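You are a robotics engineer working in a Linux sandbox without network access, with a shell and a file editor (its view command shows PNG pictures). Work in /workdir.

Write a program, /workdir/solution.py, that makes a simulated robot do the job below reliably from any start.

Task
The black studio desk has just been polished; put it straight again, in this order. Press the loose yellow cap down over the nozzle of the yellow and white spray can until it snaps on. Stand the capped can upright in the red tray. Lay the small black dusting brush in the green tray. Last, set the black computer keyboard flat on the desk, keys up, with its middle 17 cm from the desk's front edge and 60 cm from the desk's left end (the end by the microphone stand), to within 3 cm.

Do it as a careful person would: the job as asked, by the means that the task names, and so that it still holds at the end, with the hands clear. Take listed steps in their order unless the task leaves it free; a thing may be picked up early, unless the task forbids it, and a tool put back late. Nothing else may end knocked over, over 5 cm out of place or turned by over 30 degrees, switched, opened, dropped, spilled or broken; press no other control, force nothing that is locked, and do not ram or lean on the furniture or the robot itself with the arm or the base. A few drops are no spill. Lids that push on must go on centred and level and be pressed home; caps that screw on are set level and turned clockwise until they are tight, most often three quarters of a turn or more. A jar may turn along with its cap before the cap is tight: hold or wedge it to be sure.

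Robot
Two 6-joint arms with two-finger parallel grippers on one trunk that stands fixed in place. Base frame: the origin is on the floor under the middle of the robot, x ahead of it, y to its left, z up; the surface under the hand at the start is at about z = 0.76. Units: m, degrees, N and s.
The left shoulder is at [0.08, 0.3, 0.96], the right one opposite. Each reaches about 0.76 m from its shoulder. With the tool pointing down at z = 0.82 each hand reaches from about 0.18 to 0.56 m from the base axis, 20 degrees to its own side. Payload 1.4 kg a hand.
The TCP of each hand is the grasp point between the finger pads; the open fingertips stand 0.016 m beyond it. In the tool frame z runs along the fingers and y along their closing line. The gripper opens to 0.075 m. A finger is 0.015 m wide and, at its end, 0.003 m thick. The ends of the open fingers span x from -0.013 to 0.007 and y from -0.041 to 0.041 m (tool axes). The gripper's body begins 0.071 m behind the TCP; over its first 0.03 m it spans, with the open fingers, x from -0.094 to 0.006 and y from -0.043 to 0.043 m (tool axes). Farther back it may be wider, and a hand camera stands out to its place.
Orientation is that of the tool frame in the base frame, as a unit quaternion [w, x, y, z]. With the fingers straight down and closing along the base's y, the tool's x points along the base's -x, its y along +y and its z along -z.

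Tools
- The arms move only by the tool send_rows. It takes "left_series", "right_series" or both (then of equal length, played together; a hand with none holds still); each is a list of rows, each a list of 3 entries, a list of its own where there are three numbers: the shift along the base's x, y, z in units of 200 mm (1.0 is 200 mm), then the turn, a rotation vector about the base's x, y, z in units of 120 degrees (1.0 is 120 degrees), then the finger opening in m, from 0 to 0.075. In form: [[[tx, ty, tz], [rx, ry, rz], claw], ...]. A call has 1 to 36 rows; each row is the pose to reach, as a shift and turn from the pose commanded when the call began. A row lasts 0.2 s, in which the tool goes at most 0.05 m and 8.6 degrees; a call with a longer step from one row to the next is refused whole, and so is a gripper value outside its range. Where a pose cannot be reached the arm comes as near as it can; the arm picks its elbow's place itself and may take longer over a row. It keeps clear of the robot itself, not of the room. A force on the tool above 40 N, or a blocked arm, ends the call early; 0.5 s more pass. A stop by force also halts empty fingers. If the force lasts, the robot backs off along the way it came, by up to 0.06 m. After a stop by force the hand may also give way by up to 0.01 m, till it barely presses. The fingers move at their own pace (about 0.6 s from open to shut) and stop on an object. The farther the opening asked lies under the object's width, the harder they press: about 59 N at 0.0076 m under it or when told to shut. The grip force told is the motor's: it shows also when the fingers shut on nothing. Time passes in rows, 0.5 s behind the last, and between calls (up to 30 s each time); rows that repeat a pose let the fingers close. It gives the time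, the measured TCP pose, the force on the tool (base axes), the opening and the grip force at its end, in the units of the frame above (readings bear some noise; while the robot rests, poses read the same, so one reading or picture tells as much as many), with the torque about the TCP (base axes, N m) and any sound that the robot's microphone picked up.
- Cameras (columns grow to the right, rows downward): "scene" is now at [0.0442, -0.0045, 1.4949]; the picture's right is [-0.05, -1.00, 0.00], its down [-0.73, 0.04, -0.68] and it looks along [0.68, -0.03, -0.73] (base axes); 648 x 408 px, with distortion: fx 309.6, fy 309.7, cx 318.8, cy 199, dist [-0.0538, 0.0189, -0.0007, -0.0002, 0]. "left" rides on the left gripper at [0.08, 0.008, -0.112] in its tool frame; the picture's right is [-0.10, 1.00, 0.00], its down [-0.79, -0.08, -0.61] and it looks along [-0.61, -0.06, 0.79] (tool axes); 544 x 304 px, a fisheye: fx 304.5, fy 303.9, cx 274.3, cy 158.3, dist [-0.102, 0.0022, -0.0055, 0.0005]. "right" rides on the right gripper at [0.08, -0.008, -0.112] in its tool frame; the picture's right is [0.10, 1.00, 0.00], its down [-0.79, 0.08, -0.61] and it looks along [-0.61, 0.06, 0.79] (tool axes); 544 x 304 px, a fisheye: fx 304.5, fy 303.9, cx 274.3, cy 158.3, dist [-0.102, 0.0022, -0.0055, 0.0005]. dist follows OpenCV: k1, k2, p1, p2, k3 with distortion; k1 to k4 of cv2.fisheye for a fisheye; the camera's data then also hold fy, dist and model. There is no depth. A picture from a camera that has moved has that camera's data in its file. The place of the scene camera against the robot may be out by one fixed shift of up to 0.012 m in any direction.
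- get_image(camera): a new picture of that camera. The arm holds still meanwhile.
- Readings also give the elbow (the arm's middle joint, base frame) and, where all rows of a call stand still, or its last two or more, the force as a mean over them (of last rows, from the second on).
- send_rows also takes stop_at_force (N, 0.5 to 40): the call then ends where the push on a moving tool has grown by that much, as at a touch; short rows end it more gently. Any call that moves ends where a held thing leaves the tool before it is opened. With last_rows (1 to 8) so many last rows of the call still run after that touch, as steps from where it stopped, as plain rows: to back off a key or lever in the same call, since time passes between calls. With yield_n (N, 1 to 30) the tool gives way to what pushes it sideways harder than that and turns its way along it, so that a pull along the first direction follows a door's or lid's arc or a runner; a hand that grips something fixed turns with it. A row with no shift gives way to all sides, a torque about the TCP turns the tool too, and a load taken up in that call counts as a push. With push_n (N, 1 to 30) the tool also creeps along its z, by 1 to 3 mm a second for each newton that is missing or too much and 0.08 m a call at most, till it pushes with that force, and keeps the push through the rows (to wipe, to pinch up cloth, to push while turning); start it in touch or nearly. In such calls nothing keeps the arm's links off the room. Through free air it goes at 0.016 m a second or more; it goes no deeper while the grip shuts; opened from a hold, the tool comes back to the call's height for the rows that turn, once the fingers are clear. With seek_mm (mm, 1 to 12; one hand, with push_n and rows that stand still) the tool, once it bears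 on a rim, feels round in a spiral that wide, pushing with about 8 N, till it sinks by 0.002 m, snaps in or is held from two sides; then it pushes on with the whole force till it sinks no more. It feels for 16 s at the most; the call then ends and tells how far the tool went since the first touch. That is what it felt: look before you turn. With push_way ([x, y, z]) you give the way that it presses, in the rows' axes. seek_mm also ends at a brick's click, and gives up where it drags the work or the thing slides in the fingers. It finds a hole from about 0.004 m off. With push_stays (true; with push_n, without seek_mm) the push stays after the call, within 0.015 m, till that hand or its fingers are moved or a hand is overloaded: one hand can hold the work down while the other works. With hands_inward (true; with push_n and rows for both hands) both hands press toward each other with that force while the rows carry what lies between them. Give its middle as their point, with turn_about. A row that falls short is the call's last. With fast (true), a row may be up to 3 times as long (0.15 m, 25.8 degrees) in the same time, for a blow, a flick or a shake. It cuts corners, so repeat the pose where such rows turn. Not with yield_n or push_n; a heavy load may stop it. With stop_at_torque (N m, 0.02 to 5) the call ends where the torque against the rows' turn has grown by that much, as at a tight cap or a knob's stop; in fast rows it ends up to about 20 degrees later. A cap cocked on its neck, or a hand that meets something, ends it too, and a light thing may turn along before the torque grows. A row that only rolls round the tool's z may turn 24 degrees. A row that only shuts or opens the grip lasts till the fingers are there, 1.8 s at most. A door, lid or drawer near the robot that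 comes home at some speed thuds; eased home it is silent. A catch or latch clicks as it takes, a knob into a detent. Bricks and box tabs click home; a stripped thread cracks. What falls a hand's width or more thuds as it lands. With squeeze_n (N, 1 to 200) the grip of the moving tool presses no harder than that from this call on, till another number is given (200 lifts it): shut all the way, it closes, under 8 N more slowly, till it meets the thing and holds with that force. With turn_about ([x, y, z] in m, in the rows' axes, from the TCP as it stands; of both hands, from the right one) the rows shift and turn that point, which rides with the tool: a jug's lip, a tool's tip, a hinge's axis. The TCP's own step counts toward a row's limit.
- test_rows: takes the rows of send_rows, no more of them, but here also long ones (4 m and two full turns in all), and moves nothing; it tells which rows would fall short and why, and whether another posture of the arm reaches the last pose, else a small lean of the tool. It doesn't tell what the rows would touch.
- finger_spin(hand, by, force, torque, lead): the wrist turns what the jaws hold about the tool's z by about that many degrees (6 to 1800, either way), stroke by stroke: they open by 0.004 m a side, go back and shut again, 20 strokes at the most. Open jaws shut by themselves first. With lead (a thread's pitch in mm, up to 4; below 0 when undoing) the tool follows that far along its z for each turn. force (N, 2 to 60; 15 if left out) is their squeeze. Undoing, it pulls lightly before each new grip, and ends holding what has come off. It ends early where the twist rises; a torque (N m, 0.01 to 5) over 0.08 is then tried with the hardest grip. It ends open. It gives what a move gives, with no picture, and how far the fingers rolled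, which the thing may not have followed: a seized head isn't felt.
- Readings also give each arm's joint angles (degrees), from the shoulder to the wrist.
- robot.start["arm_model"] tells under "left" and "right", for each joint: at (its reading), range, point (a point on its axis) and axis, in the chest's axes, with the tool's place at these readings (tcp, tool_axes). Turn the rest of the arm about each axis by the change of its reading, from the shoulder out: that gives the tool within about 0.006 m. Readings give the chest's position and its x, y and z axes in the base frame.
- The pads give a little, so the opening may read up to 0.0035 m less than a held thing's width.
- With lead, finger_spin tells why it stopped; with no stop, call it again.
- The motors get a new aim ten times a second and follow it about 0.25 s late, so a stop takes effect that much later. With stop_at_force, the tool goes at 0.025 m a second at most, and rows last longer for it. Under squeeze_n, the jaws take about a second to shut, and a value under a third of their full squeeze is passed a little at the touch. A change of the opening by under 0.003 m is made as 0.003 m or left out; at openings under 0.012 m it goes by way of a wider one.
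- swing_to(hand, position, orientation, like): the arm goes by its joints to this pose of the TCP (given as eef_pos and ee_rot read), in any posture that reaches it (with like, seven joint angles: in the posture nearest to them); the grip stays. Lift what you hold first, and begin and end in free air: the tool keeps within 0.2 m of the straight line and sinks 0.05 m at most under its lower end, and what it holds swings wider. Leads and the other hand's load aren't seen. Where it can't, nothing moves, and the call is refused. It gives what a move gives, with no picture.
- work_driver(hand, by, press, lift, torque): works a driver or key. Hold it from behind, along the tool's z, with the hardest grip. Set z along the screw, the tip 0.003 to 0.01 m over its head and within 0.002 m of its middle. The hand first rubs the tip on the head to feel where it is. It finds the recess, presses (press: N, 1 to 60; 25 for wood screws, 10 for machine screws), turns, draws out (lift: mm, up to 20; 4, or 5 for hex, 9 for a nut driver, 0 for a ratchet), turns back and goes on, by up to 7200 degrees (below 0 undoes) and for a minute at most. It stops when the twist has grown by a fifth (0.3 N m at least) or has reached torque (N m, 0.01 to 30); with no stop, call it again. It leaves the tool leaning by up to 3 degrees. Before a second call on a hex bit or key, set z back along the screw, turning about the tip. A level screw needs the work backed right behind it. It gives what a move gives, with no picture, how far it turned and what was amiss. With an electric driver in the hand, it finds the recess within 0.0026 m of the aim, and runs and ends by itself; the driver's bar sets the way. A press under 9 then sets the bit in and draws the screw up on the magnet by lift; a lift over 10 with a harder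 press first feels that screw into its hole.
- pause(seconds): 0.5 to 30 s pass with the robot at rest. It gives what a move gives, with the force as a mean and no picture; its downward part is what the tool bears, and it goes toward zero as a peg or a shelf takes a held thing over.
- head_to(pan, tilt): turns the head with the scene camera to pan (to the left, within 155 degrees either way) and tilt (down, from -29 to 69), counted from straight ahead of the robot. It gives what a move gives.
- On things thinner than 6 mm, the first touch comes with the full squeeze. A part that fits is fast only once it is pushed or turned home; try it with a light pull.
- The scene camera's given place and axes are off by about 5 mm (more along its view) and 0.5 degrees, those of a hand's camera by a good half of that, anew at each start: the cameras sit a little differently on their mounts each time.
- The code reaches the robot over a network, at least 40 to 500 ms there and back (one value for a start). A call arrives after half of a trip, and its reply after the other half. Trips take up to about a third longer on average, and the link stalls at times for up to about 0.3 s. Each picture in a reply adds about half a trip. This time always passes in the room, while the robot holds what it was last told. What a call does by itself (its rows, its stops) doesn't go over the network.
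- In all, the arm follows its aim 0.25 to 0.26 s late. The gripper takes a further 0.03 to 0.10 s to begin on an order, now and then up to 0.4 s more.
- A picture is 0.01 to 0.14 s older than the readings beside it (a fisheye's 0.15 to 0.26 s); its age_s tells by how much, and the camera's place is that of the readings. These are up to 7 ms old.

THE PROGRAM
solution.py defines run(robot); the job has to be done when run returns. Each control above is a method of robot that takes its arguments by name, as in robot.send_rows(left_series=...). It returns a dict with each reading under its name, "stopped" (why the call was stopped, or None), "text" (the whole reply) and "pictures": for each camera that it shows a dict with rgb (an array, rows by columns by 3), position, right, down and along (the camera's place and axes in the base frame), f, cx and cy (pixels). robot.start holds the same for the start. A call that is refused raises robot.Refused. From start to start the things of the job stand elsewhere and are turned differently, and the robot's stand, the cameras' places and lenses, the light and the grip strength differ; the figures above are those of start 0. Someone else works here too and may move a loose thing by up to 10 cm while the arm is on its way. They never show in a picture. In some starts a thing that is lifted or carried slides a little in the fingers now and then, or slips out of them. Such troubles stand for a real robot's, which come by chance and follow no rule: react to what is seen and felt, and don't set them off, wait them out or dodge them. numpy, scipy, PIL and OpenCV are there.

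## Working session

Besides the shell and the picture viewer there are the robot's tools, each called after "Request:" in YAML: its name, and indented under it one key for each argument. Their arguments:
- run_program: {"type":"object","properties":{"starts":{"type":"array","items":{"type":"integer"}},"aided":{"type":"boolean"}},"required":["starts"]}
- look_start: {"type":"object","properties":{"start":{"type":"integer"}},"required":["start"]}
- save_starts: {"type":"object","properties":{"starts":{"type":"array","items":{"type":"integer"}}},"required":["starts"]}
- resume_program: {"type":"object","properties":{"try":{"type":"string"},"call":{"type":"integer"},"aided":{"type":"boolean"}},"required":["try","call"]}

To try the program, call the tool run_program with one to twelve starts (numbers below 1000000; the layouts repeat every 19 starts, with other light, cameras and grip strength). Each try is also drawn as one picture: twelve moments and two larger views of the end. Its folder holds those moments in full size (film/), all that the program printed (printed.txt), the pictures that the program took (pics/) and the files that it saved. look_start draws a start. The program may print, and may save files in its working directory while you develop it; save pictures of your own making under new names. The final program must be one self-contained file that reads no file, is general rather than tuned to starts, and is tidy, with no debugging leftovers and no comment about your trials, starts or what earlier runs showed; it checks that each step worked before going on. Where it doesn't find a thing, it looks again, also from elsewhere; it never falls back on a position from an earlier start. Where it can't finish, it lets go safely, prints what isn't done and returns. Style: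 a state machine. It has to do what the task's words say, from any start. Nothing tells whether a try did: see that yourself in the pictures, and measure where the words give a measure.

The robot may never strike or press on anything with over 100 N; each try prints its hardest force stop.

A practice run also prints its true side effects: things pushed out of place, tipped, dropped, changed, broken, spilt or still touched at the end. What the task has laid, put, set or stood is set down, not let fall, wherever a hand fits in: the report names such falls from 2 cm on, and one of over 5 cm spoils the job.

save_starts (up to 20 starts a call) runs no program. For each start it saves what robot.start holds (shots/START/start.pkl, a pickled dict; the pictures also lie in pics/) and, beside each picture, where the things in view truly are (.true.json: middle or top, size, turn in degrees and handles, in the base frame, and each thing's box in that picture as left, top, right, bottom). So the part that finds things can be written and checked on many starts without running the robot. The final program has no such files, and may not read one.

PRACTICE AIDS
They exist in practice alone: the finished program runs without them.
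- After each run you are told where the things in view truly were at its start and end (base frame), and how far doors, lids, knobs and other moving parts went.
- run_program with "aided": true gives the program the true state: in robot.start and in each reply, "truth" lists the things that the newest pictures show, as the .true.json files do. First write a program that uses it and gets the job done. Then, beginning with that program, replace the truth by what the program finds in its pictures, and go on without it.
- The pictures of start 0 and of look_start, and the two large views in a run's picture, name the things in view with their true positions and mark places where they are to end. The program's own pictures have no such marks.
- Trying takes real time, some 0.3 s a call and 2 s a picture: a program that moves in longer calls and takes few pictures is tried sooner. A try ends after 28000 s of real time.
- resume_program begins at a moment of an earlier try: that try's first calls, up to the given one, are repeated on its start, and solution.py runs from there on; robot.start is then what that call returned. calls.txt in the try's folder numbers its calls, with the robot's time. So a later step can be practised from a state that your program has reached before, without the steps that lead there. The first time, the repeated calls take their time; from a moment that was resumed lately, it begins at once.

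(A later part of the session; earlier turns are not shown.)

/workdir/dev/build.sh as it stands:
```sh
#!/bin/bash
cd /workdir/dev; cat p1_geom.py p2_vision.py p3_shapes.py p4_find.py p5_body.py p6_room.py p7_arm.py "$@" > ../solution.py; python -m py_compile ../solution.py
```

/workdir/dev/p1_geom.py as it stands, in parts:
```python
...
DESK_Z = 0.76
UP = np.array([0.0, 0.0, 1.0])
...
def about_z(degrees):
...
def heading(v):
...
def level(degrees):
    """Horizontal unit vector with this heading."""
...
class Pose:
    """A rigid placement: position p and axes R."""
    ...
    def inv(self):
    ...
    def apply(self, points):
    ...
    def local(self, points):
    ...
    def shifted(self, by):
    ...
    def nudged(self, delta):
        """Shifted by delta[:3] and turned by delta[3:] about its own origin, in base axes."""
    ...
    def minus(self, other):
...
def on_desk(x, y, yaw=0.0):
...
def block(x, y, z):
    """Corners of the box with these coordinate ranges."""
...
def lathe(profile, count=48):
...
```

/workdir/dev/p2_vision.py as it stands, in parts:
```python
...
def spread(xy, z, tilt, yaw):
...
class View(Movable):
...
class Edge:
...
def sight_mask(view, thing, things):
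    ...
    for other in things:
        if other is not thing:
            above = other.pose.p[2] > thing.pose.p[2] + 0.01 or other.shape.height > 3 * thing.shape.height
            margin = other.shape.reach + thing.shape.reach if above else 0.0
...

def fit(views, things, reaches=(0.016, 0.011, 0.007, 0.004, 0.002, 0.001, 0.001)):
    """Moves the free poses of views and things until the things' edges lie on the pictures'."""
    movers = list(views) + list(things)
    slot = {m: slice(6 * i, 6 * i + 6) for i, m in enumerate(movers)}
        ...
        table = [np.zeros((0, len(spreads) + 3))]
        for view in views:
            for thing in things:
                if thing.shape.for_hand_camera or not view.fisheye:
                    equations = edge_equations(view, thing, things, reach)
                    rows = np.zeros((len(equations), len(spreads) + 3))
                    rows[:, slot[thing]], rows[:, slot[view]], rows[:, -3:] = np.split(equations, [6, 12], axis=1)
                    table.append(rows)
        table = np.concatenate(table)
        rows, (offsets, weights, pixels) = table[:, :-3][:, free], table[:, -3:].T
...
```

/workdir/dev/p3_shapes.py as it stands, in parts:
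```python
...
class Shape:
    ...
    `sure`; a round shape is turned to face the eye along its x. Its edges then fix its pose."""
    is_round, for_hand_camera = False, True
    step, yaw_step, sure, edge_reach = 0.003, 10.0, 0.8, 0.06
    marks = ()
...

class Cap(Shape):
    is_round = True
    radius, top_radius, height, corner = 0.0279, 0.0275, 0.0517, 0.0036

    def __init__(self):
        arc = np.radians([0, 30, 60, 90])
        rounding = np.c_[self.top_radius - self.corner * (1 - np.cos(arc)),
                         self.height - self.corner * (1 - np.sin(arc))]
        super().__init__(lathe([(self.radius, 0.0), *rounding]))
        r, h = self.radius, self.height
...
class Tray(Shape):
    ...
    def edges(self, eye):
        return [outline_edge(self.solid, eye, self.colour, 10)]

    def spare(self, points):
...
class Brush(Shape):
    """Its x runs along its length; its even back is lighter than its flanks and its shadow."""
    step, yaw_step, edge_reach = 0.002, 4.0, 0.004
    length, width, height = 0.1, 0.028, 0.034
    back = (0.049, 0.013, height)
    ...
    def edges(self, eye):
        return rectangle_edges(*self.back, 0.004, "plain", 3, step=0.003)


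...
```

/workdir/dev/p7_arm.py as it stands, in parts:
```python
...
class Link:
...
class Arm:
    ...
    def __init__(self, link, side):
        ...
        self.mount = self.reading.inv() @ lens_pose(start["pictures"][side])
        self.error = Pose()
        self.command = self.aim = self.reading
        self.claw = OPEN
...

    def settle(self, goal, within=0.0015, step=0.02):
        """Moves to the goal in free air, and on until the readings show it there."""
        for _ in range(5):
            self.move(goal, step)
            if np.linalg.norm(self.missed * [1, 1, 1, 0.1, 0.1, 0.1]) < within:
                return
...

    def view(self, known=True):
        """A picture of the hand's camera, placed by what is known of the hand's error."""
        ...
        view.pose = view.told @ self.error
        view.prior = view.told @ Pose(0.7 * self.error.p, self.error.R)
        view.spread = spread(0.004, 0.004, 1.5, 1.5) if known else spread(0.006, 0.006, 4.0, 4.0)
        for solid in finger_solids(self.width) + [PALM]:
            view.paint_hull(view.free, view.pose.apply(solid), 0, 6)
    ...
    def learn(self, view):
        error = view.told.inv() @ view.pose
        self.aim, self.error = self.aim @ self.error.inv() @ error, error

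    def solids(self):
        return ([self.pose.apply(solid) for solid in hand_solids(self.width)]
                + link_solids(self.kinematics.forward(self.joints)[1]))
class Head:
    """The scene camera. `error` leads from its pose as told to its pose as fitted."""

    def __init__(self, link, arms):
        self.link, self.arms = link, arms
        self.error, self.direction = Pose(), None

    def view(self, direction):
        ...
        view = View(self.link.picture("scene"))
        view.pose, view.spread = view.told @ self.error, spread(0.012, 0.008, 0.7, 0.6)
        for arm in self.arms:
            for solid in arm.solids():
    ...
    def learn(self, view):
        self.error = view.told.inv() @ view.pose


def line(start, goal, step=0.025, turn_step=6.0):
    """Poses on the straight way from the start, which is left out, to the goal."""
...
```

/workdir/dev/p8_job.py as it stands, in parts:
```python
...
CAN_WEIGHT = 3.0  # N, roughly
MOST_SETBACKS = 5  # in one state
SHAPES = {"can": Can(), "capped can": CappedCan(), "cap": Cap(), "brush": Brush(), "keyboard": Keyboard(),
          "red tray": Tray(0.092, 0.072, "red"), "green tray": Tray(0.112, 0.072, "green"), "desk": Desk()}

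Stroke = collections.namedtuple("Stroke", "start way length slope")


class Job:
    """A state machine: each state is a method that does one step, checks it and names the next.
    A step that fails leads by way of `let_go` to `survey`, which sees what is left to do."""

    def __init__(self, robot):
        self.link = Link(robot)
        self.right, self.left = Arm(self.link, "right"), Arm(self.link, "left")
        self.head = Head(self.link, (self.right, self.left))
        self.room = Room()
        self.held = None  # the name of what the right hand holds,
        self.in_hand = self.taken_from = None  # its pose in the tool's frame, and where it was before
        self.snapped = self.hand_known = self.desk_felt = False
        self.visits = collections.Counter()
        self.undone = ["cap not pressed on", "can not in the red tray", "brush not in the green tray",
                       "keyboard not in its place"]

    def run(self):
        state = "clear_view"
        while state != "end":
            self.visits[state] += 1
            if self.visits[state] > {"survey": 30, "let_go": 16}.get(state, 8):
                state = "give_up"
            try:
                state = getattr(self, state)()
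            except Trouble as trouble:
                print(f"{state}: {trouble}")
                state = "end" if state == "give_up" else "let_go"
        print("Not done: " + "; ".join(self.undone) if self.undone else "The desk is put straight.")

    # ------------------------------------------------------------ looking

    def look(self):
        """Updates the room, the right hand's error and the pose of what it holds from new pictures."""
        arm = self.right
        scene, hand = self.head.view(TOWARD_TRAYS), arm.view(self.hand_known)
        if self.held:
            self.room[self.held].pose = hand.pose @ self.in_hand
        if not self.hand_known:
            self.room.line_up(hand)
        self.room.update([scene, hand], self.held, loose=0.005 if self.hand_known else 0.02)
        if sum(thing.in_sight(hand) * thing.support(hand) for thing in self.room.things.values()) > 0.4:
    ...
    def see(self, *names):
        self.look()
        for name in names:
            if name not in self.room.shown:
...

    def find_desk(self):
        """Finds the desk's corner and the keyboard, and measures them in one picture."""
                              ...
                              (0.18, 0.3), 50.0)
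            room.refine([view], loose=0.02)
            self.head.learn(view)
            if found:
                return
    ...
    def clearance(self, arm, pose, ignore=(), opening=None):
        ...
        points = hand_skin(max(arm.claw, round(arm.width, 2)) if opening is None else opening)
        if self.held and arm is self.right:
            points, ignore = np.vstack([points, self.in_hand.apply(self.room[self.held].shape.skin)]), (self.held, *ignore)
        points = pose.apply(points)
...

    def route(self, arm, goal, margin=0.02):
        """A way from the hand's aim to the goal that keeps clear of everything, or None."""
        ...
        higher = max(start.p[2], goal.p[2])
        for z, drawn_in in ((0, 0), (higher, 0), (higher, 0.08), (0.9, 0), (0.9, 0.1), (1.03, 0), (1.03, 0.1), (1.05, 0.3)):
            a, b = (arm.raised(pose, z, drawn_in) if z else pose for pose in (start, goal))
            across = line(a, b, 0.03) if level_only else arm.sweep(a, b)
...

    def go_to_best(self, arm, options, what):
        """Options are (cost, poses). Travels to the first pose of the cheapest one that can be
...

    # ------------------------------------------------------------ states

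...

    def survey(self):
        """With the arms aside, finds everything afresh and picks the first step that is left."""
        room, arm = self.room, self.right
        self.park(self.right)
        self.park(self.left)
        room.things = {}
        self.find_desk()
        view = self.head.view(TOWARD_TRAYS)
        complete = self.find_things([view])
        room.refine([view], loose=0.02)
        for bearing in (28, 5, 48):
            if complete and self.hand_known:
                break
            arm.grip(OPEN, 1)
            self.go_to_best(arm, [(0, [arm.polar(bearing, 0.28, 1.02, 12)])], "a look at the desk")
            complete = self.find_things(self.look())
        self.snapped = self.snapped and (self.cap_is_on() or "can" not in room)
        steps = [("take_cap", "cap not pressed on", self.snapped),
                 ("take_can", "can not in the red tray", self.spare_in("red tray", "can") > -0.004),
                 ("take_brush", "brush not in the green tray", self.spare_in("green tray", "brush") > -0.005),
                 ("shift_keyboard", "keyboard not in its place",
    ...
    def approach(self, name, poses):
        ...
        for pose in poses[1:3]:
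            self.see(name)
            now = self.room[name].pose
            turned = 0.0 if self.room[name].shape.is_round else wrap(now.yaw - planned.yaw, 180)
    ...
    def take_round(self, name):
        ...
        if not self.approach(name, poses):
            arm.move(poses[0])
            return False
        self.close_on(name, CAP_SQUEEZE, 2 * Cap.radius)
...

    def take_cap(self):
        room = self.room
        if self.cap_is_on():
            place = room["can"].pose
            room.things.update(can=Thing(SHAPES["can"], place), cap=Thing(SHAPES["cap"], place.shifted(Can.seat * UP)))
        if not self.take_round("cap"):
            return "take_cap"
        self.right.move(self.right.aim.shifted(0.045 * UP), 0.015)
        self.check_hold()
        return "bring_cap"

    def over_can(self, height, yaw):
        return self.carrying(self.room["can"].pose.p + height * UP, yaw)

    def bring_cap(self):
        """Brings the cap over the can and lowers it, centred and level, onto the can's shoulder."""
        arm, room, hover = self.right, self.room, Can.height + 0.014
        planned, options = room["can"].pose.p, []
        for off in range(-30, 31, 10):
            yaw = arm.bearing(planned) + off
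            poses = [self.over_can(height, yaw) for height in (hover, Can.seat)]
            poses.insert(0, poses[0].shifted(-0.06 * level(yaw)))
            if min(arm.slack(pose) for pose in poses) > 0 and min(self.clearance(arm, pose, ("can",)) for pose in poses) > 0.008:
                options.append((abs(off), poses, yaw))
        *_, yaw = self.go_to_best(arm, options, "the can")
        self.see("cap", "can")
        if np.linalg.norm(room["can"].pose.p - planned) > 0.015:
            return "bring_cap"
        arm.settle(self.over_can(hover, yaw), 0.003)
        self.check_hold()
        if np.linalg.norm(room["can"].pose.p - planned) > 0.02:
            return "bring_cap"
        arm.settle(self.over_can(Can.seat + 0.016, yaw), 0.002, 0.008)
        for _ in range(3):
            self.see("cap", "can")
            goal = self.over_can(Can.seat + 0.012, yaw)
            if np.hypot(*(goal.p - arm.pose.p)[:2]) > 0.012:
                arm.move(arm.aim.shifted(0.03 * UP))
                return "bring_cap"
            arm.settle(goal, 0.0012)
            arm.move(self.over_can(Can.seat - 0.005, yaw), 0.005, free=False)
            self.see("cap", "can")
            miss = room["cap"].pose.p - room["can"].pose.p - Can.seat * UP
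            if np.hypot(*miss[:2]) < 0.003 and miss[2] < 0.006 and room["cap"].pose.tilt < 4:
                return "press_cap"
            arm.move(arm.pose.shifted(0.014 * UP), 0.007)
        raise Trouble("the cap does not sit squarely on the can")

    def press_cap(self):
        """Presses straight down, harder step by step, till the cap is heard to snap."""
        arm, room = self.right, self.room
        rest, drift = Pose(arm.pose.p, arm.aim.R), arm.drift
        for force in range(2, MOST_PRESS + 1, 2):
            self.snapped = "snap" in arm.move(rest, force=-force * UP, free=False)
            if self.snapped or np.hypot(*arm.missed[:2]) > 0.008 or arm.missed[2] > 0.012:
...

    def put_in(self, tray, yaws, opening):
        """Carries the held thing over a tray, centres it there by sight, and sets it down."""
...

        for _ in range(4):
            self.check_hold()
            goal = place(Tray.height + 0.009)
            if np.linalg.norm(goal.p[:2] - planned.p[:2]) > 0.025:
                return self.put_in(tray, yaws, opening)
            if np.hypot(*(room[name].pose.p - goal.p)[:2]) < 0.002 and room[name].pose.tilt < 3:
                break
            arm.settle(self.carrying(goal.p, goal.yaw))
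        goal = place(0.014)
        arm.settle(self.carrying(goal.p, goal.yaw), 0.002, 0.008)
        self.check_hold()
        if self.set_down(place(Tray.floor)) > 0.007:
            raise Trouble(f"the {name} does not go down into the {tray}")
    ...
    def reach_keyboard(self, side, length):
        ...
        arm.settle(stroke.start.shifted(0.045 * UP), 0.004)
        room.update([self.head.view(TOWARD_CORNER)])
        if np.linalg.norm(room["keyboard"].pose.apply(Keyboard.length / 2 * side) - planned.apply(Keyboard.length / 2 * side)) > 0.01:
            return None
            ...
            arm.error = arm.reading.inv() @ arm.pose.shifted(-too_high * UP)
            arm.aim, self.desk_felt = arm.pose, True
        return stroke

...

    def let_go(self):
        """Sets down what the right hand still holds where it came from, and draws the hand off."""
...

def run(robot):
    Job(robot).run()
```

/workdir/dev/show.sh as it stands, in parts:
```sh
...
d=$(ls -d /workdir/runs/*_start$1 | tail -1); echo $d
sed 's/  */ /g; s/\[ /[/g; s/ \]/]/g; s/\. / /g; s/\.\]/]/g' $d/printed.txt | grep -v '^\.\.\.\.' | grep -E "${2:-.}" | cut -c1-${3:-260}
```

```bash
cd /workdir/dev && cp p8_job.py old_p8.py && python - <<'EOF'
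import re
def sub(f,a,b,n=1):
    s=open(f).read(); assert s.count(a)>=1,(f,a); open(f,'w').write(s.replace(a,b) if n==0 else s.replace(a,b,n))
# vision
sub('p2_vision.py','''        if other is not thing:
            above''','''        if other is not thing and thing.pose.p[2] < other.pose.p[2] + 0.1:
            above''')
sub('p2_vision.py','''def fit(views, things, reaches=(0.016, 0.011, 0.007, 0.004, 0.002, 0.001, 0.001)):
    """Moves the free poses of views and things until the things' edges lie on the pictures'."""
    movers = list(views) + list(things)''','''def fit(views, things, scenery=(), reaches=(0.016, 0.011, 0.007, 0.004, 0.002, 0.001, 0.001)):
    """Moves the free poses of views and things until the things' edges lie on the pictures'.
    The scenery only hides them."""
    movers = list(views) + list(things)''')
sub('p2_vision.py','''        for view in views:
            for thing in things:
                if thing.shape.for_hand_camera or not view.fisheye:
                    equations = edge_equations(view, thing, things, reach)
                    rows = np.zeros((len(equations), len(spreads) + 3))
                    rows[:, slot[thing]], rows[:, slot[view]], rows[:, -3:] = np.split(equations, [6, 12], axis=1)
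                    table.append(rows)
''','''        for view, thing in itertools.product(views, things):
            equations = edge_equations(view, thing, [*things, *scenery], reach)
            rows = np.zeros((len(equations), len(spreads) + 3))
            rows[:, slot[thing]], rows[:, slot[view]], rows[:, -3:] = np.split(equations, [6, 12], axis=1)
            table.append(rows)
''')
# shapes
sub('p3_shapes.py','    is_round, for_hand_camera = False, True\n','    is_round, is_black = False, False\n')
sub('p3_shapes.py','    for_hand_camera = False\n    step, yaw_step, edge_reach = 0.004','    is_black = True\n    step, yaw_step, edge_reach = 0.004')
sub('p3_shapes.py','    for_hand_camera = False\n    yaw_step, sure','    is_black = True\n    yaw_step, sure')
sub('p3_shapes.py','    step, yaw_step, edge_reach = 0.002, 4.0, 0.004\n','    is_black = True\n    step, yaw_step, edge_reach = 0.002, 4.0, 0.004\n')
sub('p3_shapes.py','''class Cap(Shape):
    is_round = True''','''class Cap(Shape):
    """Fingers that close along its y flatten it to `width`."""
    is_round = True''')
sub('p3_shapes.py','''    def __init__(self):
        arc = np.radians''','''    def __init__(self, width=1.0):
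        arc = np.radians''')
sub('p3_shapes.py','''lathe([(self.radius, 0.0), *rounding]))''','''lathe([(self.radius, 0.0), *rounding]) * [1, min(width / 2 / self.radius, 1), 1])''')
sub('p3_shapes.py','''        return [outline_edge(self.solid, eye, self.colour, 10)]
''','''        """The outline, less the foot of the long walls, where a label may be."""
        outline = outline_edge(self.solid, eye, self.colour, 10)
        return [outline.only((outline.points[:, 2] > 0.002) | (np.abs(outline.points[:, 1]) < self.width / 2))]
''')
sub('p3_shapes.py','''        return rectangle_edges(*self.back, 0.004, "plain", 3, step=0.003)
''','''        from_above = eye[2] > 0.8 * np.hypot(*eye[:2])
        return rectangle_edges(*self.back, 0.004, "plain", 3, step=0.003) if from_above else []
''')
# arm
sub('p7_arm.py','''        self.error = Pose()
        self.command''','''        self.error, self.usual_error = Pose(), None
        self.command''')
sub('p7_arm.py','''    def view(self, known=True):''','''    def view(self):''')
sub('p7_arm.py','''        view.prior = view.told @ Pose(0.7 * self.error.p, self.error.R)
        view.spread = spread(0.004, 0.004, 1.5, 1.5) if known else spread(0.006, 0.006, 4.0, 4.0)
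''','''        view.prior = view.told @ (self.usual_error or Pose())
        view.spread = spread(0.003, 0.003, 1.2, 1.2) if self.usual_error else spread(0.005, 0.005, 4.0, 4.0)
''')
sub('p7_arm.py','''        self.aim, self.error = self.aim @ self.error.inv() @ error, error
''','''        self.aim, self.error = self.aim @ self.error.inv() @ error, error
        usual = self.usual_error or error
        self.usual_error = usual.nudged(0.25 * error.minus(usual))
''')
sub('p7_arm.py','''    """The scene camera. `error` leads from its pose as told to its pose as fitted."""''','''    """The scene camera. For each direction, `errors` lead from its pose as told to its pose as fitted."""''')
sub('p7_arm.py','self.error, self.direction = Pose(), None','self.errors, self.direction = {}, None')
sub('p7_arm.py','''        view.pose, view.spread = view.told @ self.error, spread(0.012, 0.008, 0.7, 0.6)
''','''        view.pose = view.prior = view.told @ self.errors.get(direction, Pose())
        view.spread = spread(0.002, 0.002, 0.15, 0.15) if direction in self.errors else spread(0.012, 0.008, 0.7, 0.6)
''')
sub('p7_arm.py','''        self.error = view.told.inv() @ view.pose


def line''','''        self.errors[self.direction] = view.told.inv() @ view.pose


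def line''')
EOF
cat > p6_room.py <<'EOF'


# ---------------------------------------------------------------- what is known of the room

EQUIPMENT = [Shape(block((0.39, 0.9), (-2.0, 0.3), (0, 0.8))),  # in the desk's frame: the shelf,
             Shape(block((0.22, 0.9), (-2.0, -1.35), (0, 0.21))),  # the instruments on the right,
             Shape(block((-0.1, 0.9), (0.03, 0.5), (-0.7, 0.8)))]  # the microphone stand


class Trouble(Exception):
    """A step did not go as it should."""


class Room:
    """The desk and the job's things, by name, where the pictures last showed them."""

    def __init__(self):
        self.things = {}

    def __getitem__(self, name):
        if name not in self.things:
            raise Trouble(f"the {name} is not to be seen")
        return self.things[name]

    def __contains__(self, name):
        return name in self.things

    @property
    def small(self):
        return [name for name in self.things if name not in ("desk", "keyboard")]

    def find(self, name, shape, views, middle, reach, turn_range=90.0):
        """Searches the pictures, less the other things, for a shape that stands on the desk.
        What is not found is forgotten."""
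        self.things.pop(name, None)
        yaws, matches = np.arange(-turn_range, turn_range, shape.yaw_step), []
        for view in views:
            mask = view.free.copy()
            for other in self.things.values():
                for part in () if isinstance(other.shape, Tray) else other.shape.parts:
                    view.paint_hull(mask, other.pose.apply(part), 0, 1)
            matches.append(search(view, shape, mask, np.r_[middle[:2], DESK_Z], reach, yaws))
        best = max(matches, key=lambda match: match.merit)
        if best.merit >= shape.sure:
            self.things[name] = Thing(shape, best.pose)
        return name in self

    def line_up(self, view):
        """Brings a hand's picture of unknown error roughly onto the coloured things."""
        coloured = [Thing(thing.shape, thing.pose) for thing in self.things.values() if not thing.shape.is_black]
        fit([view], coloured, reaches=(0.045, 0.032, 0.022, 0.015, 0.01, 0.006))

    def refine(self, views, names, held=None, loose=0.004):
        """Fits the cameras and the named things to the pictures."""
        for name in names:
            thing = self[name]
            yaw = 0.0 if thing.shape.is_round else min(4.0, 0.3 / thing.shape.reach)
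            thing.prior, thing.seen = thing.pose, {}
            thing.spread = spread(0.005, 0.005, 4.0, yaw) if name == held else spread(loose, 0.0, 0.0, yaw)
        fit(views, [self[name] for name in names], [thing for name, thing in self.things.items() if name not in names])

    def shows(self, name, views):
        """Whether the pictures of the last fit show the thing where it is thought to be."""
        thing = self[name]
        return any(thing.in_sight(view) > 0.25 and thing.support(view) > (0.75 if thing.shape.is_black else 0.6)
                   for view in views)

    def lacks(self, name, views):
        """Whether they show its place plainly, and empty."""
        thing = self[name]
        return not self.shows(name, views) and any(thing.in_sight(view) > 0.8 and thing.support(view) < 0.4
                                                   for view in views)

    def clearance(self, points, ignore=()):
        """How far the points keep from the job's things and from the equipment on the desk."""
        nearest = min(zone.distance(self["desk"].pose.local(points)).min() for zone in EQUIPMENT)
        for name, thing in self.things.items():
            if name != "desk" and name not in ignore:
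                nearest = min(nearest, thing.shape.distance(thing.pose.local(points)).min())
        return float(nearest)
EOF
cat > t32.py <<'EOF'
# support of things that are there / not there, from logged looks
from rp import *
rng=np.random.default_rng(0)
V2,L2=V,L
import collections
res=collections.defaultdict(list)
for st in S[:14]:
    for trial in range(3):
        T=things_of(st); vs=views_of(st)
        if 'red tray' in T: T['red tray'].pose=on_desk(0.534,-0.135,-90)
        T['brush'].pose=on_desk(0.412,-0.149,31)
        room=Room(); room.things=T
        moved=None
        if trial:
            moved=['brush',rng.choice([n for n in room.small if n!='brush'])][trial-1]
            T[moved].pose=T[moved].pose.shifted(rng.uniform(.03,.1)*level(rng.uniform(0,360)))
        for v in vs: v.prior=v.pose; v.spread=spread(.003,.003,1.2,1.2) if v.fisheye else spread(.002,.002,.15,.15)
        room.refine(vs,room.small,held='cap' if 'cap' in T and T['cap'].pose.p[2]>.77 else None)
        for n in ([moved] if moved else room.small):
            res[n,bool(moved)].append((st[0],[np.round(T[n].seen[v],2).tolist() for v in vs],room.shows(n,vs),room.lacks(n,vs)))
for k in sorted(res):
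    print(k)
    print('   ','; '.join(f"{r[0]}:{r[1][0][0]}/{r[1][0][1]} {r[1][1][0]}/{r[1][1][1]} {'S' if r[2] else ''}{'L' if r[3] else ''}" for r in res[k]))
EOF
python t32.py 010
```

```text
('brush', False)
    13:0.86/1.0 1.0/0.54 S; 17:0.0/0.0 0.53/0.78 S; 20:0.0/0.0 0.0/0.0 ; 23:0.0/0.0 0.0/0.0 ; 27:0.0/0.0 0.2/0.71 ; 41:0.0/0.0 0.0/0.0 ; 46:0.0/0.0 0.0/0.0 ; 51:0.0/0.0 0.0/0.0 ; 55:0.0/0.0 0.0/0.0 ; 59:1.0/0.96 0.0/0.0 S; 63:1.0/1.0 0.0/0.0 S; 67:1.0/1.0 0.0/0.0 S; 72:1.0/1.0 0.0/0.0 S; 86:1.0/1.0 0.0/0.0 S
('brush', True)
    13:0.9/0.25 1.0/0.14 L; 17:0.0/0.0 0.0/0.0 ; 20:0.0/0.0 0.0/0.0 ; 23:0.63/0.48 0.0/0.0 ; 27:0.0/0.0 0.0/0.0 ; 41:0.0/0.0 0.0/0.0 ; 46:0.0/0.0 0.0/0.0 ; 51:0.0/0.0 0.0/0.0 ; 55:0.0/0.0 0.0/0.0 ; 59:1.0/0.14 0.0/0.0 L; 63:1.0/0.51 0.0/0.0 ; 67:1.0/0.4 0.0/0.0 ; 72:1.0/0.67 0.0/0.0 ; 86:1.0/0.43 0.0/0.0 
('can', False)
    13:1.0/1.0 1.0/1.0 S; 17:0.19/1.0 0.32/1.0 S; 20:0.24/1.0 0.27/0.91 S; 23:0.27/0.97 0.29/0.94 S; 27:0.03/0.67 0.68/0.6 S; 41:0.47/1.0 0.3/0.94 S; 46:0.51/1.0 0.32/0.95 S; 51:0.57/1.0 0.27/0.91 S; 55:0.36/1.0 0.6/0.94 S; 59:0.81/0.99 0.36/1.0 S; 63:1.0/0.99 0.02/0.5 S; 67:0.97/1.0 0.29/1.0 S; 72:0.72/1.0 0.35/1.0 S; 86:0.75/1.0 0.29/0.97 S
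(np.str_('can'), True)
    23:0.0/0.0 0.15/0.11 ; 27:0.0/0.0 0.8/0.13 ; 67:0.67/0.5 0.38/0.29 
('cap', False)
    13:1.0/1.0 0.9/1.0 S; 17:0.0/0.0 1.0/1.0 S; 20:0.0/0.0 1.0/1.0 S; 23:0.01/0.0 0.87/1.0 S; 27:0.12/0.8 0.65/1.0 S; 41:0.0/0.0 1.0/1.0 S; 46:0.0/0.0 1.0/1.0 S; 51:0.0/0.0 0.89/0.92 S; 55:0.0/0.0 0.59/1.0 S; 59:0.17/1.0 0.59/1.0 S; 63:0.27/0.95 0.59/1.0 S; 67:0.25/1.0 0.57/1.0 S; 72:0.25/0.3 0.55/1.0 S; 86:0.5/0.9 1.0/1.0 S
(np.str_('cap'), True)
    41:0.25/0.0 0.36/0.06 ; 51:0.86/0.0 0.93/0.0 L; 72:0.72/0.0 0.79/0.0 
('green tray', False)
    13:0.3/1.0 1.0/1.0 S; 17:0.0/0.0 0.0/0.0 ; 20:0.0/0.0 0.0/0.0 ; 23:0.0/0.0 0.0/0.0 ; 27:0.0/0.0 0.0/0.0 ; 41:0.0/0.0 0.0/0.0 ; 46:0.12/1.0 0.0/0.0 ; 51:0.0/0.0 0.0/0.0 ; 55:0.0/0.0 0.0/0.0 ; 59:0.61/1.0 0.0/0.0 S; 63:0.46/1.0 0.0/0.0 S; 67:0.35/1.0 0.0/0.0 S; 72:0.28/1.0 0.0/0.0 S; 86:0.47/1.0 0.0/0.0 S
(np.str_('green tray'), True)
    17:0.12/0.0 0.0/0.0 ; 20:0.0/0.0 0.0/0.0 ; 59:0.37/0.19 0.0/0.0 ; 63:0.75/0.0 0.0/0.0 ; 86:0.58/0.0 0.0/0.0 
('red tray', False)
    13:0.43/0.88 0.69/1.0 S; 17:0.0/0.0 0.84/1.0 S; 20:0.09/0.4 0.68/1.0 S; 23:0.0/0.0 0.53/1.0 S; 27:0.0/0.0 0.62/0.34 ; 41:0.21/1.0 0.82/1.0 S; 46:0.48/1.0 0.69/1.0 S; 51:0.54/0.93 0.58/1.0 S; 55:0.41/1.0 0.64/1.0 S; 59:0.46/0.88 0.0/0.0 S; 63:0.71/0.88 0.0/0.0 S; 67:0.5/0.89 0.0/0.0 S; 72:0.52/1.0 0.0/0.0 S; 86:0.77/1.0 0.0/0.0 S
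(np.str_('red tray'), True)
    13:0.27/0.07 0.51/0.07 ; 46:0.0/0.0 0.46/0.04 ; 55:0.0/0.0 0.58/0.52 
```

```bash
cd /workdir/dev && python - <<'EOF'
s=open('p8_job.py').read()
def rep(a,b,new):
    global s
    i=s.index(a); j=s.index(b,i); s=s[:i]+new+s[j:]
rep('class Job:','    def find_desk','''class Job:
    """A state machine: each state is a method that does one step, checks it and names the next.
    A step that fails leads by way of `back_off` to `survey`, which sees what is left to do."""

    def __init__(self, robot):
        self.link = Link(robot)
        self.right, self.left = Arm(self.link, "right"), Arm(self.link, "left")
        self.head = Head(self.link, (self.right, self.left))
        self.room = Room()
        self.hold = None
        self.snapped = False
        self.visits = collections.Counter()
        self.undone = ["cap not pressed on", "can not in the red tray", "brush not in the green tray",
                       "keyboard not in its place"]

    def run(self):
        state = "clear_view"
        while state != "end":
            self.visits[state] += 1
            if self.visits[state] > {"survey": 30, "back_off": 16}.get(state, 8):
                state = "give_up"
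            try:
                state = getattr(self, state)()
            except Trouble as trouble:
                print(f"{state}: {trouble}")
                state = "end" if state == "give_up" else "back_off"
        print("Not done: " + "; ".join(self.undone) if self.undone else "The desk is put straight.")

    # ------------------------------------------------------------ looking

    @property
    def held(self):
        return self.hold.name if self.hold else None

    def look(self):
        """Updates the room, the right hand's error and the pose of what it holds from new pictures."""
        arm, room = self.right, self.room
        scene, hand = views = self.head.view(TOWARD_TRAYS), arm.view()
        if self.held == "cap":
            room["cap"].shape = Cap(arm.width - 0.0003)
        if self.hold:
            room[self.held].pose = hand.pose @ self.hold.pose
        if not arm.usual_error:
            room.line_up(hand)
        room.refine(views, room.small, self.held, loose=0.004 if arm.usual_error else 0.02)
        if sum(room[name].in_sight(hand) * room[name].support(hand) for name in room.small) > 0.4:
            arm.learn(hand)
            self.head.learn(scene)
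        if self.hold and room.shows(self.held, views):
            self.hold.pose = hand.pose.inv() @ room[self.held].pose
        return views

    def see(self, *names):
        """Makes sure that these things, and what is held, are in place, and that no other has gone."""
        if self.hold and not self.holds():
            raise Trouble(f"the {self.held} has slipped out")
        views = self.look()
        for name in self.room.small:
            if self.room.lacks(name, views) or (name in (self.held, *names) and not self.room.shows(name, views)):
                raise Trouble(f"the {name} is not where it should be")

''')
s=s.replace('''            room.refine([view], loose=0.02)
            self.head.learn(view)
            if found:''','''            room.refine([view], ["desk", "keyboard"][:1 + found], loose=0.02)
            self.head.learn(view)
            if found:''')
s=s.replace('''        if self.held and arm is self.right:
            points, ignore = np.vstack([points, self.in_hand.apply(''','''        if self.hold and arm is self.right:
            points, ignore = np.vstack([points, self.hold.pose.apply(''')
s=s.replace('def route(self, arm, goal, margin=0.02):','def route(self, arm, goal, high=False, margin=0.02):')
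s=s.replace('''        for z, drawn_in in ((0, 0), (higher, 0), (higher, 0.08), (0.9, 0), (0.9, 0.1), (1.03, 0), (1.03, 0.1), (1.05, 0.3)):
''','''        ways = [(0, 0), (higher, 0), (higher, 0.08), (0.9, 0), (0.9, 0.1), (1.01, 0), (1.03, 0.1), (1.05, 0.3)]
        for z, drawn_in in ways[5:] if high else ways:
''')
rep('    def go_to_best','    # ------------------------------------------------------------ states','''    def go_to_best(self, arm, options, what, high=False):
        """Options are (cost, poses). Travels to the first pose of the cheapest one that can be
        reached and followed, and returns that option."""
        for option in sorted(options, key=lambda option: option[0])[:12]:
            path = self.route(arm, option[1][0], high)
            if path and arm.can_follow(path + option[1][1:]):
                arm.follow(path)
                return option
        raise Trouble(f"no clear way to {what}")

    def park(self, arm):
        """Takes a hand over everything to its own side, out of the scene camera's way."""
        if arm is self.left:
            goals = [arm.polar(90, 0.26, 1.0)]
        elif self.hold:
            z = DESK_Z + 0.27 - self.room[self.held].shape.height
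            goals = [self.carrying(arm.polar(bearing, radius, z).p, bearing)
                     for radius in (0.3, 0.36, 0.42) for bearing in (-30, -45, -60)]
        else:
            goals = [arm.polar(-30, 0.3, 1.0)]
        if min(np.linalg.norm(goal.p - arm.pose.p) for goal in goals) > 0.03:
            self.go_to_best(arm, [(0, [goal]) for goal in goals if arm.slack(goal) > 2], "the side", high=True)

    def carrying(self, p, yaw):
        """The tool's pose that puts the held thing, level, at this place."""
        return Pose(p, about_z(yaw)) @ self.hold.pose.inv()

    def close_on(self, name, squeeze, width):
        """Shuts the right hand on a thing, which then lies midway between the fingers."""
        arm = self.right
        arm.grip(0.0, 7, squeeze_n=squeeze)
        if abs(arm.width - width) > 0.007:
            raise Trouble(f"the fingers did not shut on the {name}")
        thing, tool = self.room[name], arm.pose
        place = Pose(thing.pose.p, about_z(heading(np.cross(tool.R[:, 1], UP))))
        self.hold = Hold(name, tool.inv() @ place, arm.width, place)
        self.hold.pose.p[1] -= self.hold.pose.apply((thing.shape.height - 0.015) * UP)[1]

    def holds(self):
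        return self.hold is not None and abs(self.right.width - self.hold.width) < 0.008

    def set_down(self, place):
        """Lowers the held thing till the place bears it; returns how far above the place it stays."""
        arm, goal = self.right, self.carrying(place.p, place.yaw)
        arm.move(goal.shifted(0.002 * UP), 0.006, free=False)
        arm.move(goal.shifted(-0.002 * UP), 0.004, force=-3 * UP, free=False)
        return arm.pose.p[2] - goal.p[2]

    def release(self, opening=OPEN):
        """Opens the right hand and draws it off along its fingers."""
        arm = self.right
        if self.hold:
            rest = arm.pose @ self.hold.pose
            self.room[self.held].pose, self.hold = Pose(rest.p, about_z(rest.yaw)), None
        arm.move(arm.pose, force=(0, 0, 0), free=False)
        arm.grip(opening, 4)
        away = arm.aim @ Pose([0, 0, -0.06])
        arm.move(away if arm.slack(away) > 0 else arm.raised(arm.aim, arm.aim.p[2] + 0.05), 0.015)

''')
rep('    def survey(self):','        steps = [','''    def survey(self):
        """With the arms aside, finds everything afresh and picks the first step that is left."""
        room, arm = self.room, self.right
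        self.park(self.right)
        self.park(self.left)
        room.things = {self.held: Thing(room[self.held].shape, arm.pose @ self.hold.pose)} if self.hold else {}
        self.find_desk()
        view = self.head.view(TOWARD_TRAYS)
        complete = self.find_things([view])
        room.refine([view], [name for name in room.small if name != self.held], loose=0.02)
        if self.hold:
            return {"cap": "bring_cap", "can": "stand_can", "brush": "lay_brush"}[self.held]
        for bearing in (28, 5, 48):
            if complete and arm.usual_error:
                break
            arm.grip(OPEN, 1)
            self.go_to_best(arm, [(0, [arm.polar(bearing, 0.28, 1.02, 12)])], "a look at the desk")
            complete = self.find_things(self.look())
        self.snapped = self.snapped and (self.cap_is_on() or "can" not in room)
''')
s=s.replace('''        self.look()
        return np.linalg.norm(self.room[name].pose.p - now.p) < 0.006''','''        self.see(name)
        return np.linalg.norm(self.room[name].pose.p - now.p) < 0.006''')
rep('    def take_cap(self):','    def over_can','''    def take_cap(self):
        room, on_can = self.room, self.cap_is_on()
        if on_can:
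            place = room["can"].pose
            room.things.update(can=Thing(SHAPES["can"], place), cap=Thing(SHAPES["cap"], place.shifted(Can.seat * UP)))
        if not self.take_round("cap"):
            return "survey"
        if on_can:
            return "seat_cap"
        self.right.move(self.right.aim.shifted(0.045 * UP), 0.015)
        self.see()
        return "bring_cap"

''')
rep('    def bring_cap(self):','    def put_in','''    def bring_cap(self):
        """Brings the cap over the can and down over its nozzle."""
        arm, room, hover = self.right, self.room, Can.height + 0.014
        planned, options = room["can"].pose.p, []
        for off in range(-30, 31, 10):
            yaw = arm.bearing(planned) + off
            poses = [self.over_can(height, yaw) for height in (hover, Can.seat)]
            poses.insert(0, poses[0].shifted(-0.06 * level(yaw)))
            if min(arm.slack(pose) for pose in poses) > 0 and min(self.clearance(arm, pose, ("can",)) for pose in poses) > 0.008:
                options.append((abs(off), poses, yaw))
        *_, yaw = self.go_to_best(arm, options, "the can")
        self.see("can")
        arm.settle(self.over_can(hover, yaw), 0.003)
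        self.see("can")
        arm.settle(self.over_can(Can.seat + 0.016, yaw), 0.002, 0.008)
        return "seat_cap"

    def seat_cap(self):
        """Sets the cap, centred and level, on the can's shoulder."""
        arm, room = self.right, self.room
        yaw = (arm.pose @ self.hold.pose).yaw
        for _ in range(4):
            self.see("can")
            miss = room["cap"].pose.p - room["can"].pose.p - Can.seat * UP
            if np.hypot(*miss[:2]) < 0.003 and miss[2] < 0.005 and room["cap"].pose.tilt < 4:
                return "press_cap"
            if np.hypot(*miss[:2]) > 0.012:
                raise Trouble("the can is not under the cap")
            if miss[2] < 0.01:
                arm.move(arm.pose.shifted(0.012 * UP), 0.006, force=(0, 0, 0))
                self.see("can")
            arm.settle(self.over_can(Can.seat + 0.01, yaw), 0.0012)
            arm.move(self.over_can(Can.seat, yaw), 0.005, force=-2 * UP, free=False)
        raise Trouble("the cap does not sit squarely on the can")

    def press_cap(self):
        """Presses straight down, harder step by step, till the cap is heard to snap."""
        arm, room = self.right, self.room
        rest, drift, heard = Pose(arm.pose.p, arm.aim.R), arm.drift, False
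        for force in range(4, MOST_PRESS + 1, 2):
            heard = "snap" in arm.move(rest, force=-force * UP, free=False)
            if heard or np.hypot(*arm.missed[:2]) > 0.008 or arm.missed[2] > 0.012:
                break
            arm.bear_on(-UP)
        rest, pressed, leaning = Pose(arm.pose.p, rest.R), arm.force, arm.drift - drift
        for share in (0.6, 0.3, 0.0):
            arm.drift = drift + share * leaning
            arm.move(rest, force=share * pressed, free=False)
        if not heard:
            self.release()
            return "survey"
        self.snapped = True
        self.see("can")
        place = Pose(room["can"].pose.p, about_z(room.things.pop("cap").pose.yaw))
        room.things["can"] = Thing(SHAPES["capped can"], place)
        self.hold = Hold("can", arm.pose.inv() @ place, arm.width, place)
        return "lift_can"

    def take_can(self):
        return "lift_can" if self.take_round("can") else "survey"

    def lift_can(self):
        """Lifts the can by its cap, which proves the cap fast."""
        arm, place = self.right, self.hold.taken_from
        arm.settle(self.carrying(place.p + 0.014 * UP, place.yaw), 0.004, 0.004, force=CAN_WEIGHT * UP)
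        self.see()
        if self.room["can"].pose.p[2] < DESK_Z + 0.005:
            self.snapped = False
            self.set_down(place.shifted(self.room["can"].pose.p - place.p))
            self.release()
            return "survey"
        arm.move(self.carrying(place.p + 0.045 * UP, place.yaw), 0.012)
        return "stand_can"

    def stand_can(self):
        bearing = self.right.bearing(self.room["red tray"].pose.p)
        return self.put_in("red tray", [bearing + off for off in (15, 25, 5, 35, -5, -15)], OPEN)

''')
rep('        for _ in range(4):\n            self.check_hold()','        if self.set_down(place(Tray.floor))','''        for _ in range(4):
            self.see(tray)
            goal = place(Tray.height + 0.009)
            if np.hypot(*(room[name].pose.p - goal.p)[:2]) < 0.002 and room[name].pose.tilt < 3:
                break
            arm.settle(self.carrying(goal.p, goal.yaw))
        goal = place(0.014)
        arm.settle(self.carrying(goal.p, goal.yaw), 0.002, 0.008)
        self.see()
''')
s=s.replace('''            arm.move(poses[0])
            return "take_brush"''','''            arm.move(poses[0])
            return "survey"''').replace('        self.check_hold()\n        return "lay_brush"','        self.see()\n        return "lay_brush"')
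s=s.replace('''        room.update([self.head.view(TOWARD_CORNER)])
''','''        view = self.head.view(TOWARD_CORNER)
        room.find("keyboard", SHAPES["keyboard"], [view], planned.p, 0.12, 50.0)
        room.refine([view], ["keyboard"], loose=0.02)
''').replace('            arm.aim, self.desk_felt = arm.pose, True\n','            arm.aim = arm.pose\n')
rep('    def let_go(self):','def run(robot)','''    def back_off(self):
        """Brings the right hand clear of what it was at, with what it still holds."""
        arm = self.right
        if self.holds():
            self.hold.setbacks += 1
            arm.move(arm.raised(arm.pose, min(arm.pose.p[2] + 0.04, 1.02)), 0.012)
            return "put_back" if self.hold.setbacks > 3 else "survey"
        if self.hold or arm.claw < 0.04:
            self.room.things.pop(self.held, None)
            self.hold = None
            self.release()
        return "survey"

    def put_back(self):
        """Sets the held thing down on a free spot of the desk, to be taken anew."""
        arm, first, options = self.right, self.hold.taken_from, []
        for spot in self.room["desk"].pose.apply(lattice(np.arange(0.07, 0.25, 0.03), np.arange(-1.2, -0.8, 0.03), 0)):
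            poses = [self.carrying(spot + height * UP, arm.bearing(spot)) for height in (0.045, 0.0)]
            if min(self.clearance(arm, pose, opening=OPEN) for pose in poses) > 0.009 and arm.slack(poses[1]) > 4:
                options.append((np.linalg.norm((spot - first.p)[:2]), poses, spot))
        *_, spot = self.go_to_best(arm, options, "a free spot")
        arm.settle(self.carrying(spot + 0.012 * UP, arm.bearing(spot)), 0.003, 0.012)
        self.set_down(Pose(spot, about_z(arm.bearing(spot))))
        self.release()
        return "survey"

    def finish(self):
        self.park(self.right)
        return "end"

    def give_up(self):
        if self.holds():
            self.put_back()
        self.park(self.right)
        self.park(self.left)
        return "end"


''')
s=s.replace('MOST_SETBACKS = 5  # in one state\n','').replace('''Stroke = collections.namedtuple("Stroke", "start way length slope")
''','''Stroke = collections.namedtuple("Stroke", "start way length slope")


class Hold:
    """What the right hand holds: its pose in the tool's frame, its width, and where it stood before."""

    def __init__(self, name, pose, width, taken_from):
        self.name, self.pose, self.width, self.taken_from = name, pose, width, taken_from
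        self.setbacks = 0
''')
open('p8_job.py','w').write(s)
def sub(f,a,b):
    s=open(f).read(); assert s.count(a)>=1,(f,a); open(f,'w').write(s.replace(a,b,1))
sub('p6_room.py','''        nearest = min(zone.distance(self["desk"].pose.local(points)).min() for zone in EQUIPMENT)
        for name, thing in self.things.items():
            if name != "desk" and name not in ignore:
                nearest = min(nearest, thing.shape.distance(thing.pose.local(points)).min())
''','''        nearest = 1.0
        for name, thing in self.things.items():
            for shape in () if name in ignore else EQUIPMENT if name == "desk" else [thing.shape]:
                nearest = min(nearest, shape.distance(thing.pose.local(points)).min())
''')
sub('p7_arm.py','''within=0.0015, step=0.02):''','''within=0.0015, step=0.02, force=None):''')
sub('p7_arm.py','''            self.move(goal, step)
''','''            self.move(goal, step, force=force)
''')
EOF
grep -n "in_hand\|check_hold\|taken_from\|hand_known\|\.shown" p8_job.py
cat > x_log.py <<'EOF'


import pickle as _pk, builtins as _bi, traceback as _tb
np.set_printoptions(precision=4, suppress=True, linewidth=200)
_out=open('log.txt','w')
def dbg(*a): _bi.print(*a,file=_out,flush=True)
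def print(*a): _bi.print(*a); dbg('!!',*a)
def pr(d): return np.r_[d[:3]*1000,np.degrees(d[3:])].round(1)
LOG=[]
_call=Link.call
def _logged(self,control,**kw):
    if not LOG: LOG.append(('start',self.robot.start))
    r=_call(self,control,**kw); LOG.append((control,r))
    if 'heard' in r['text'] or r.get('stopped'): dbg('   **',len(LOG)-1,r.get('stopped') or '',[l for l in r['text'].split('\n') if 'heard' in l])
    return r
Link.call=_logged
_follow=Arm.follow
def _f(self,poses,force=None,free=True):
    try: return _follow(self,poses,force,free)
    finally:
        r=LOG[-1][1]
        extra=[l for l in r['text'].split('\n') if not l.startswith(('left_','right_','chest','head','time_s')) and 'joints allow' not in l and 'heard' not in l]
        dbg(' ',len(LOG)-1,self.side[0],(self.pose.p*1000).round().astype(int),'miss',pr(self.missed),*(['F',self.force.round(1)] if self.force.any() else []),'w%.1f'%(self.width*1000),*extra)
Arm.follow=_f
def save(): _pk.dump(LOG,open('log.pkl','wb'))
EOF
cat > x_dbg.py <<'EOF'
_look=Job.look
STATE=[]
def _dump(self,views,tag):
    STATE.append((len(LOG)-1,tag,[(v.pose.p,v.pose.R) for v in views],{n:(type(t.shape).__name__,t.pose.p,t.pose.R) for n,t in self.room.things.items()}))
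def _lk(self):
    views=_look(self); room=self.room; out=''
    for n in room.small:
        t=room[n]
        if max(t.in_sight(v) for v in views)<0.1 and n!=self.held: continue
        out+=f" {n[:3]}{'' if room.shows(n,views) else '!' if room.lacks(n,views) else '?'} {(t.pose.p*1000).round().astype(int)} {t.support(views[0]):.1f}/{t.support(views[1]):.1f}"+(f" tilt {t.pose.tilt:.1f}" if n==self.held else '')
    dbg('   L',len(LOG)-1,'err',pr(self.right.error.minus(Pose())),out,'inhand '+str((self.hold.pose.p*1000).round(1)) if self.held else '')
    _dump(self,views,'look'); return views
Job.look=_lk
def _wrap(name):
    f=getattr(Job,name)
    def g(self):
        dbg('==',name,len(LOG),'t',self.link.readings['time_s']); r=f(self)
        if name=='survey':
            dbg('   S',{n:(*(t.pose.p[:2]*1000).round().astype(int).tolist(),round(t.pose.yaw)) for n,t in self.room.things.items()},'off',self.keyboard_off()[:2] if 'keyboard' in self.room else None,'spare %.4f %.4f'%(self.spare_in('red tray','can'),self.spare_in('green tray','brush')))
        return r
    setattr(Job,name,g)
for _n in 'survey take_cap bring_cap seat_cap press_cap take_can lift_can stand_can take_brush lay_brush shift_keyboard back_off put_back finish give_up'.split(): _wrap(_n)
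def run(robot):
    try: Job(robot).run()
    except Exception:
        dbg(_tb.format_exc()); raise
    finally:
        save(); _pk.dump(STATE,open('state.pkl','wb'))
EOF
sed -i 's/printed.txt/log.txt/' show.sh; ./build.sh p8_job.py x_log.py x_dbg.py
```

```text
20:    def __init__(self, name, pose, width, taken_from):
21:        self.name, self.pose, self.width, self.taken_from = name, pose, width, taken_from
377:        arm, place = self.right, self.hold.taken_from
551:        arm, first, options = self.right, self.hold.taken_from, []
```

Request:
run_program:
  starts: [0]
  aided: true

```text
start 0: the program ran to its end; ended at 231 s after 182 calls; force stops 0; side effects: none; picture: runs/011_start0/film.png
truly, at the start (base frame, m): furniture polish can middle [0.547, -0.022, 0.857], turned 81.0 degrees; reject tray top [0.53, -0.13, 0.763], turned -90.0 degrees; dusting brush middle [0.413, -0.145, 0.777], turned -149.0 degrees; tested tray top [0.48, -0.25, 0.763], turned 0.0 degrees; computer keyboard middle [0.418, 0.46, 0.768], turned -91.0 degrees; studio desk middle [0.71, -0.522, 0.384], turned -90.0 degrees; keypad five key middle [0.406, 0.297, 0.784], slid to -0.0 (shut 0.0, open 0.004); keypad two key middle [0.387, 0.297, 0.784], slid to -0.0 (shut 0.0, open 0.004); keypad six key middle [0.405, 0.278, 0.784], slid to -0.0 (shut 0.0, open 0.004); keypad four key middle [0.406, 0.315, 0.784], slid to -0.0 (shut 0.0, open 0.004); keypad three key middle [0.387, 0.278, 0.784], slid to -0.0 (shut 0.0, open 0.004); keypad one key middle [0.387, 0.315, 0.784], slid to -0.0 (shut 0.0, open 0.004); keypad eight key middle [0.424, 0.296, 0.784], slid to -0.0 (shut 0.0, open 0.004); keypad zero key middle [0.368, 0.306, 0.784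], slid to -0.0 (shut 0.0, open 0.004); keypad nine key middle [0.424, 0.278, 0.784], slid to -0.0 (shut 0.0, open 0.004); keypad seven key middle [0.425, 0.315, 0.784], slid to -0.0 (shut 0.0, open 0.004)
truly, at the end (base frame, m): furniture polish can middle [0.536, -0.132, 0.86], turned 88.0 degrees; reject tray top [0.53, -0.13, 0.763], turned -90.0 degrees; dusting brush middle [0.413, -0.145, 0.777], turned -149.0 degrees; tested tray top [0.48, -0.25, 0.763], turned 0.0 degrees; computer keyboard middle [0.418, 0.46, 0.768], turned -91.0 degrees; studio desk middle [0.71, -0.522, 0.384], turned -90.0 degrees; microfiber cloth middle [0.418, -0.452, 0.763], its own corners [[0.308, -0.359, 0.763], [0.324, -0.556, 0.763], [0.521, -0.541, 0.766], [0.506, -0.345, 0.763]], 100% lying open; metronome weight middle [0.56, -0.525, 0.902], slid to 0.04 (shut 0.0, open 0.075); metronome rod middle [0.56, -0.525, 0.877], turned to 0.0 degrees (shut 0.0, open 22.0); metronome middle [0.599, -0.525, 0.86], turned -90.0 degrees; tested tray middle [0.48, -0.25, 0.772], turned 0.0 degrees; space bar middle [0.372, 0.542, 0.784], slid to -0.0 (shut 0.0, open 0.004); alt key middle [0.373, 0.613, 0.784], slid to -0.0 (shut 0.0, open 0.004); right alt key middle [0.371, 0.472, 0.784], slid to -0.0 (shut 0.0, open 0.004); system key middle [0.373, 0.636, 0.784], slid to -0.0 (shut 0.0, open 0.004); lid middle [0.536, -0.132, 0.953], turned -95.0 degrees
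truly, parts that move: keypad five key slides from 0 (shut) to 4 (open) mm: -0 at the start, -0 to -0 on the way, -0 at the end; keypad two key slides from 0 (shut) to 4 (open) mm: -0 at the start, -0 to -0 on the way, -0 at the end; keypad six key slides from 0 (shut) to 4 (open) mm: -0 at the start, -0 to -0 on the way, -0 at the end; keypad four key slides from 0 (shut) to 4 (open) mm: -0 at the start, -0 to -0 on the way, -0 at the end; keypad three key slides from 0 (shut) to 4 (open) mm: -0 at the start, -0 to -0 on the way, -0 at the end; keypad one key slides from 0 (shut) to 4 (open) mm: -0 at the start, -0 to -0 on the way, -0 at the end; keypad eight key slides from 0 (shut) to 4 (open) mm: -0 at the start, -0 to -0 on the way, -0 at the end; keypad zero key slides from 0 (shut) to 4 (open) mm: -0 at the start, -0 to -0 on the way, -0 at the end
take_brush: the brush is not where it should be
take_brush: the brush is not where it should be
take_brush: the brush is not where it should be
take_brush: the brush is not where it should be
take_brush: the brush is not where it should be
take_brush: the brush is not where it should be
take_brush: the brush is not where it should be
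take_brush: the brush is not where it should be
Not done: brush not in the green tray; keyboard not in its place
```

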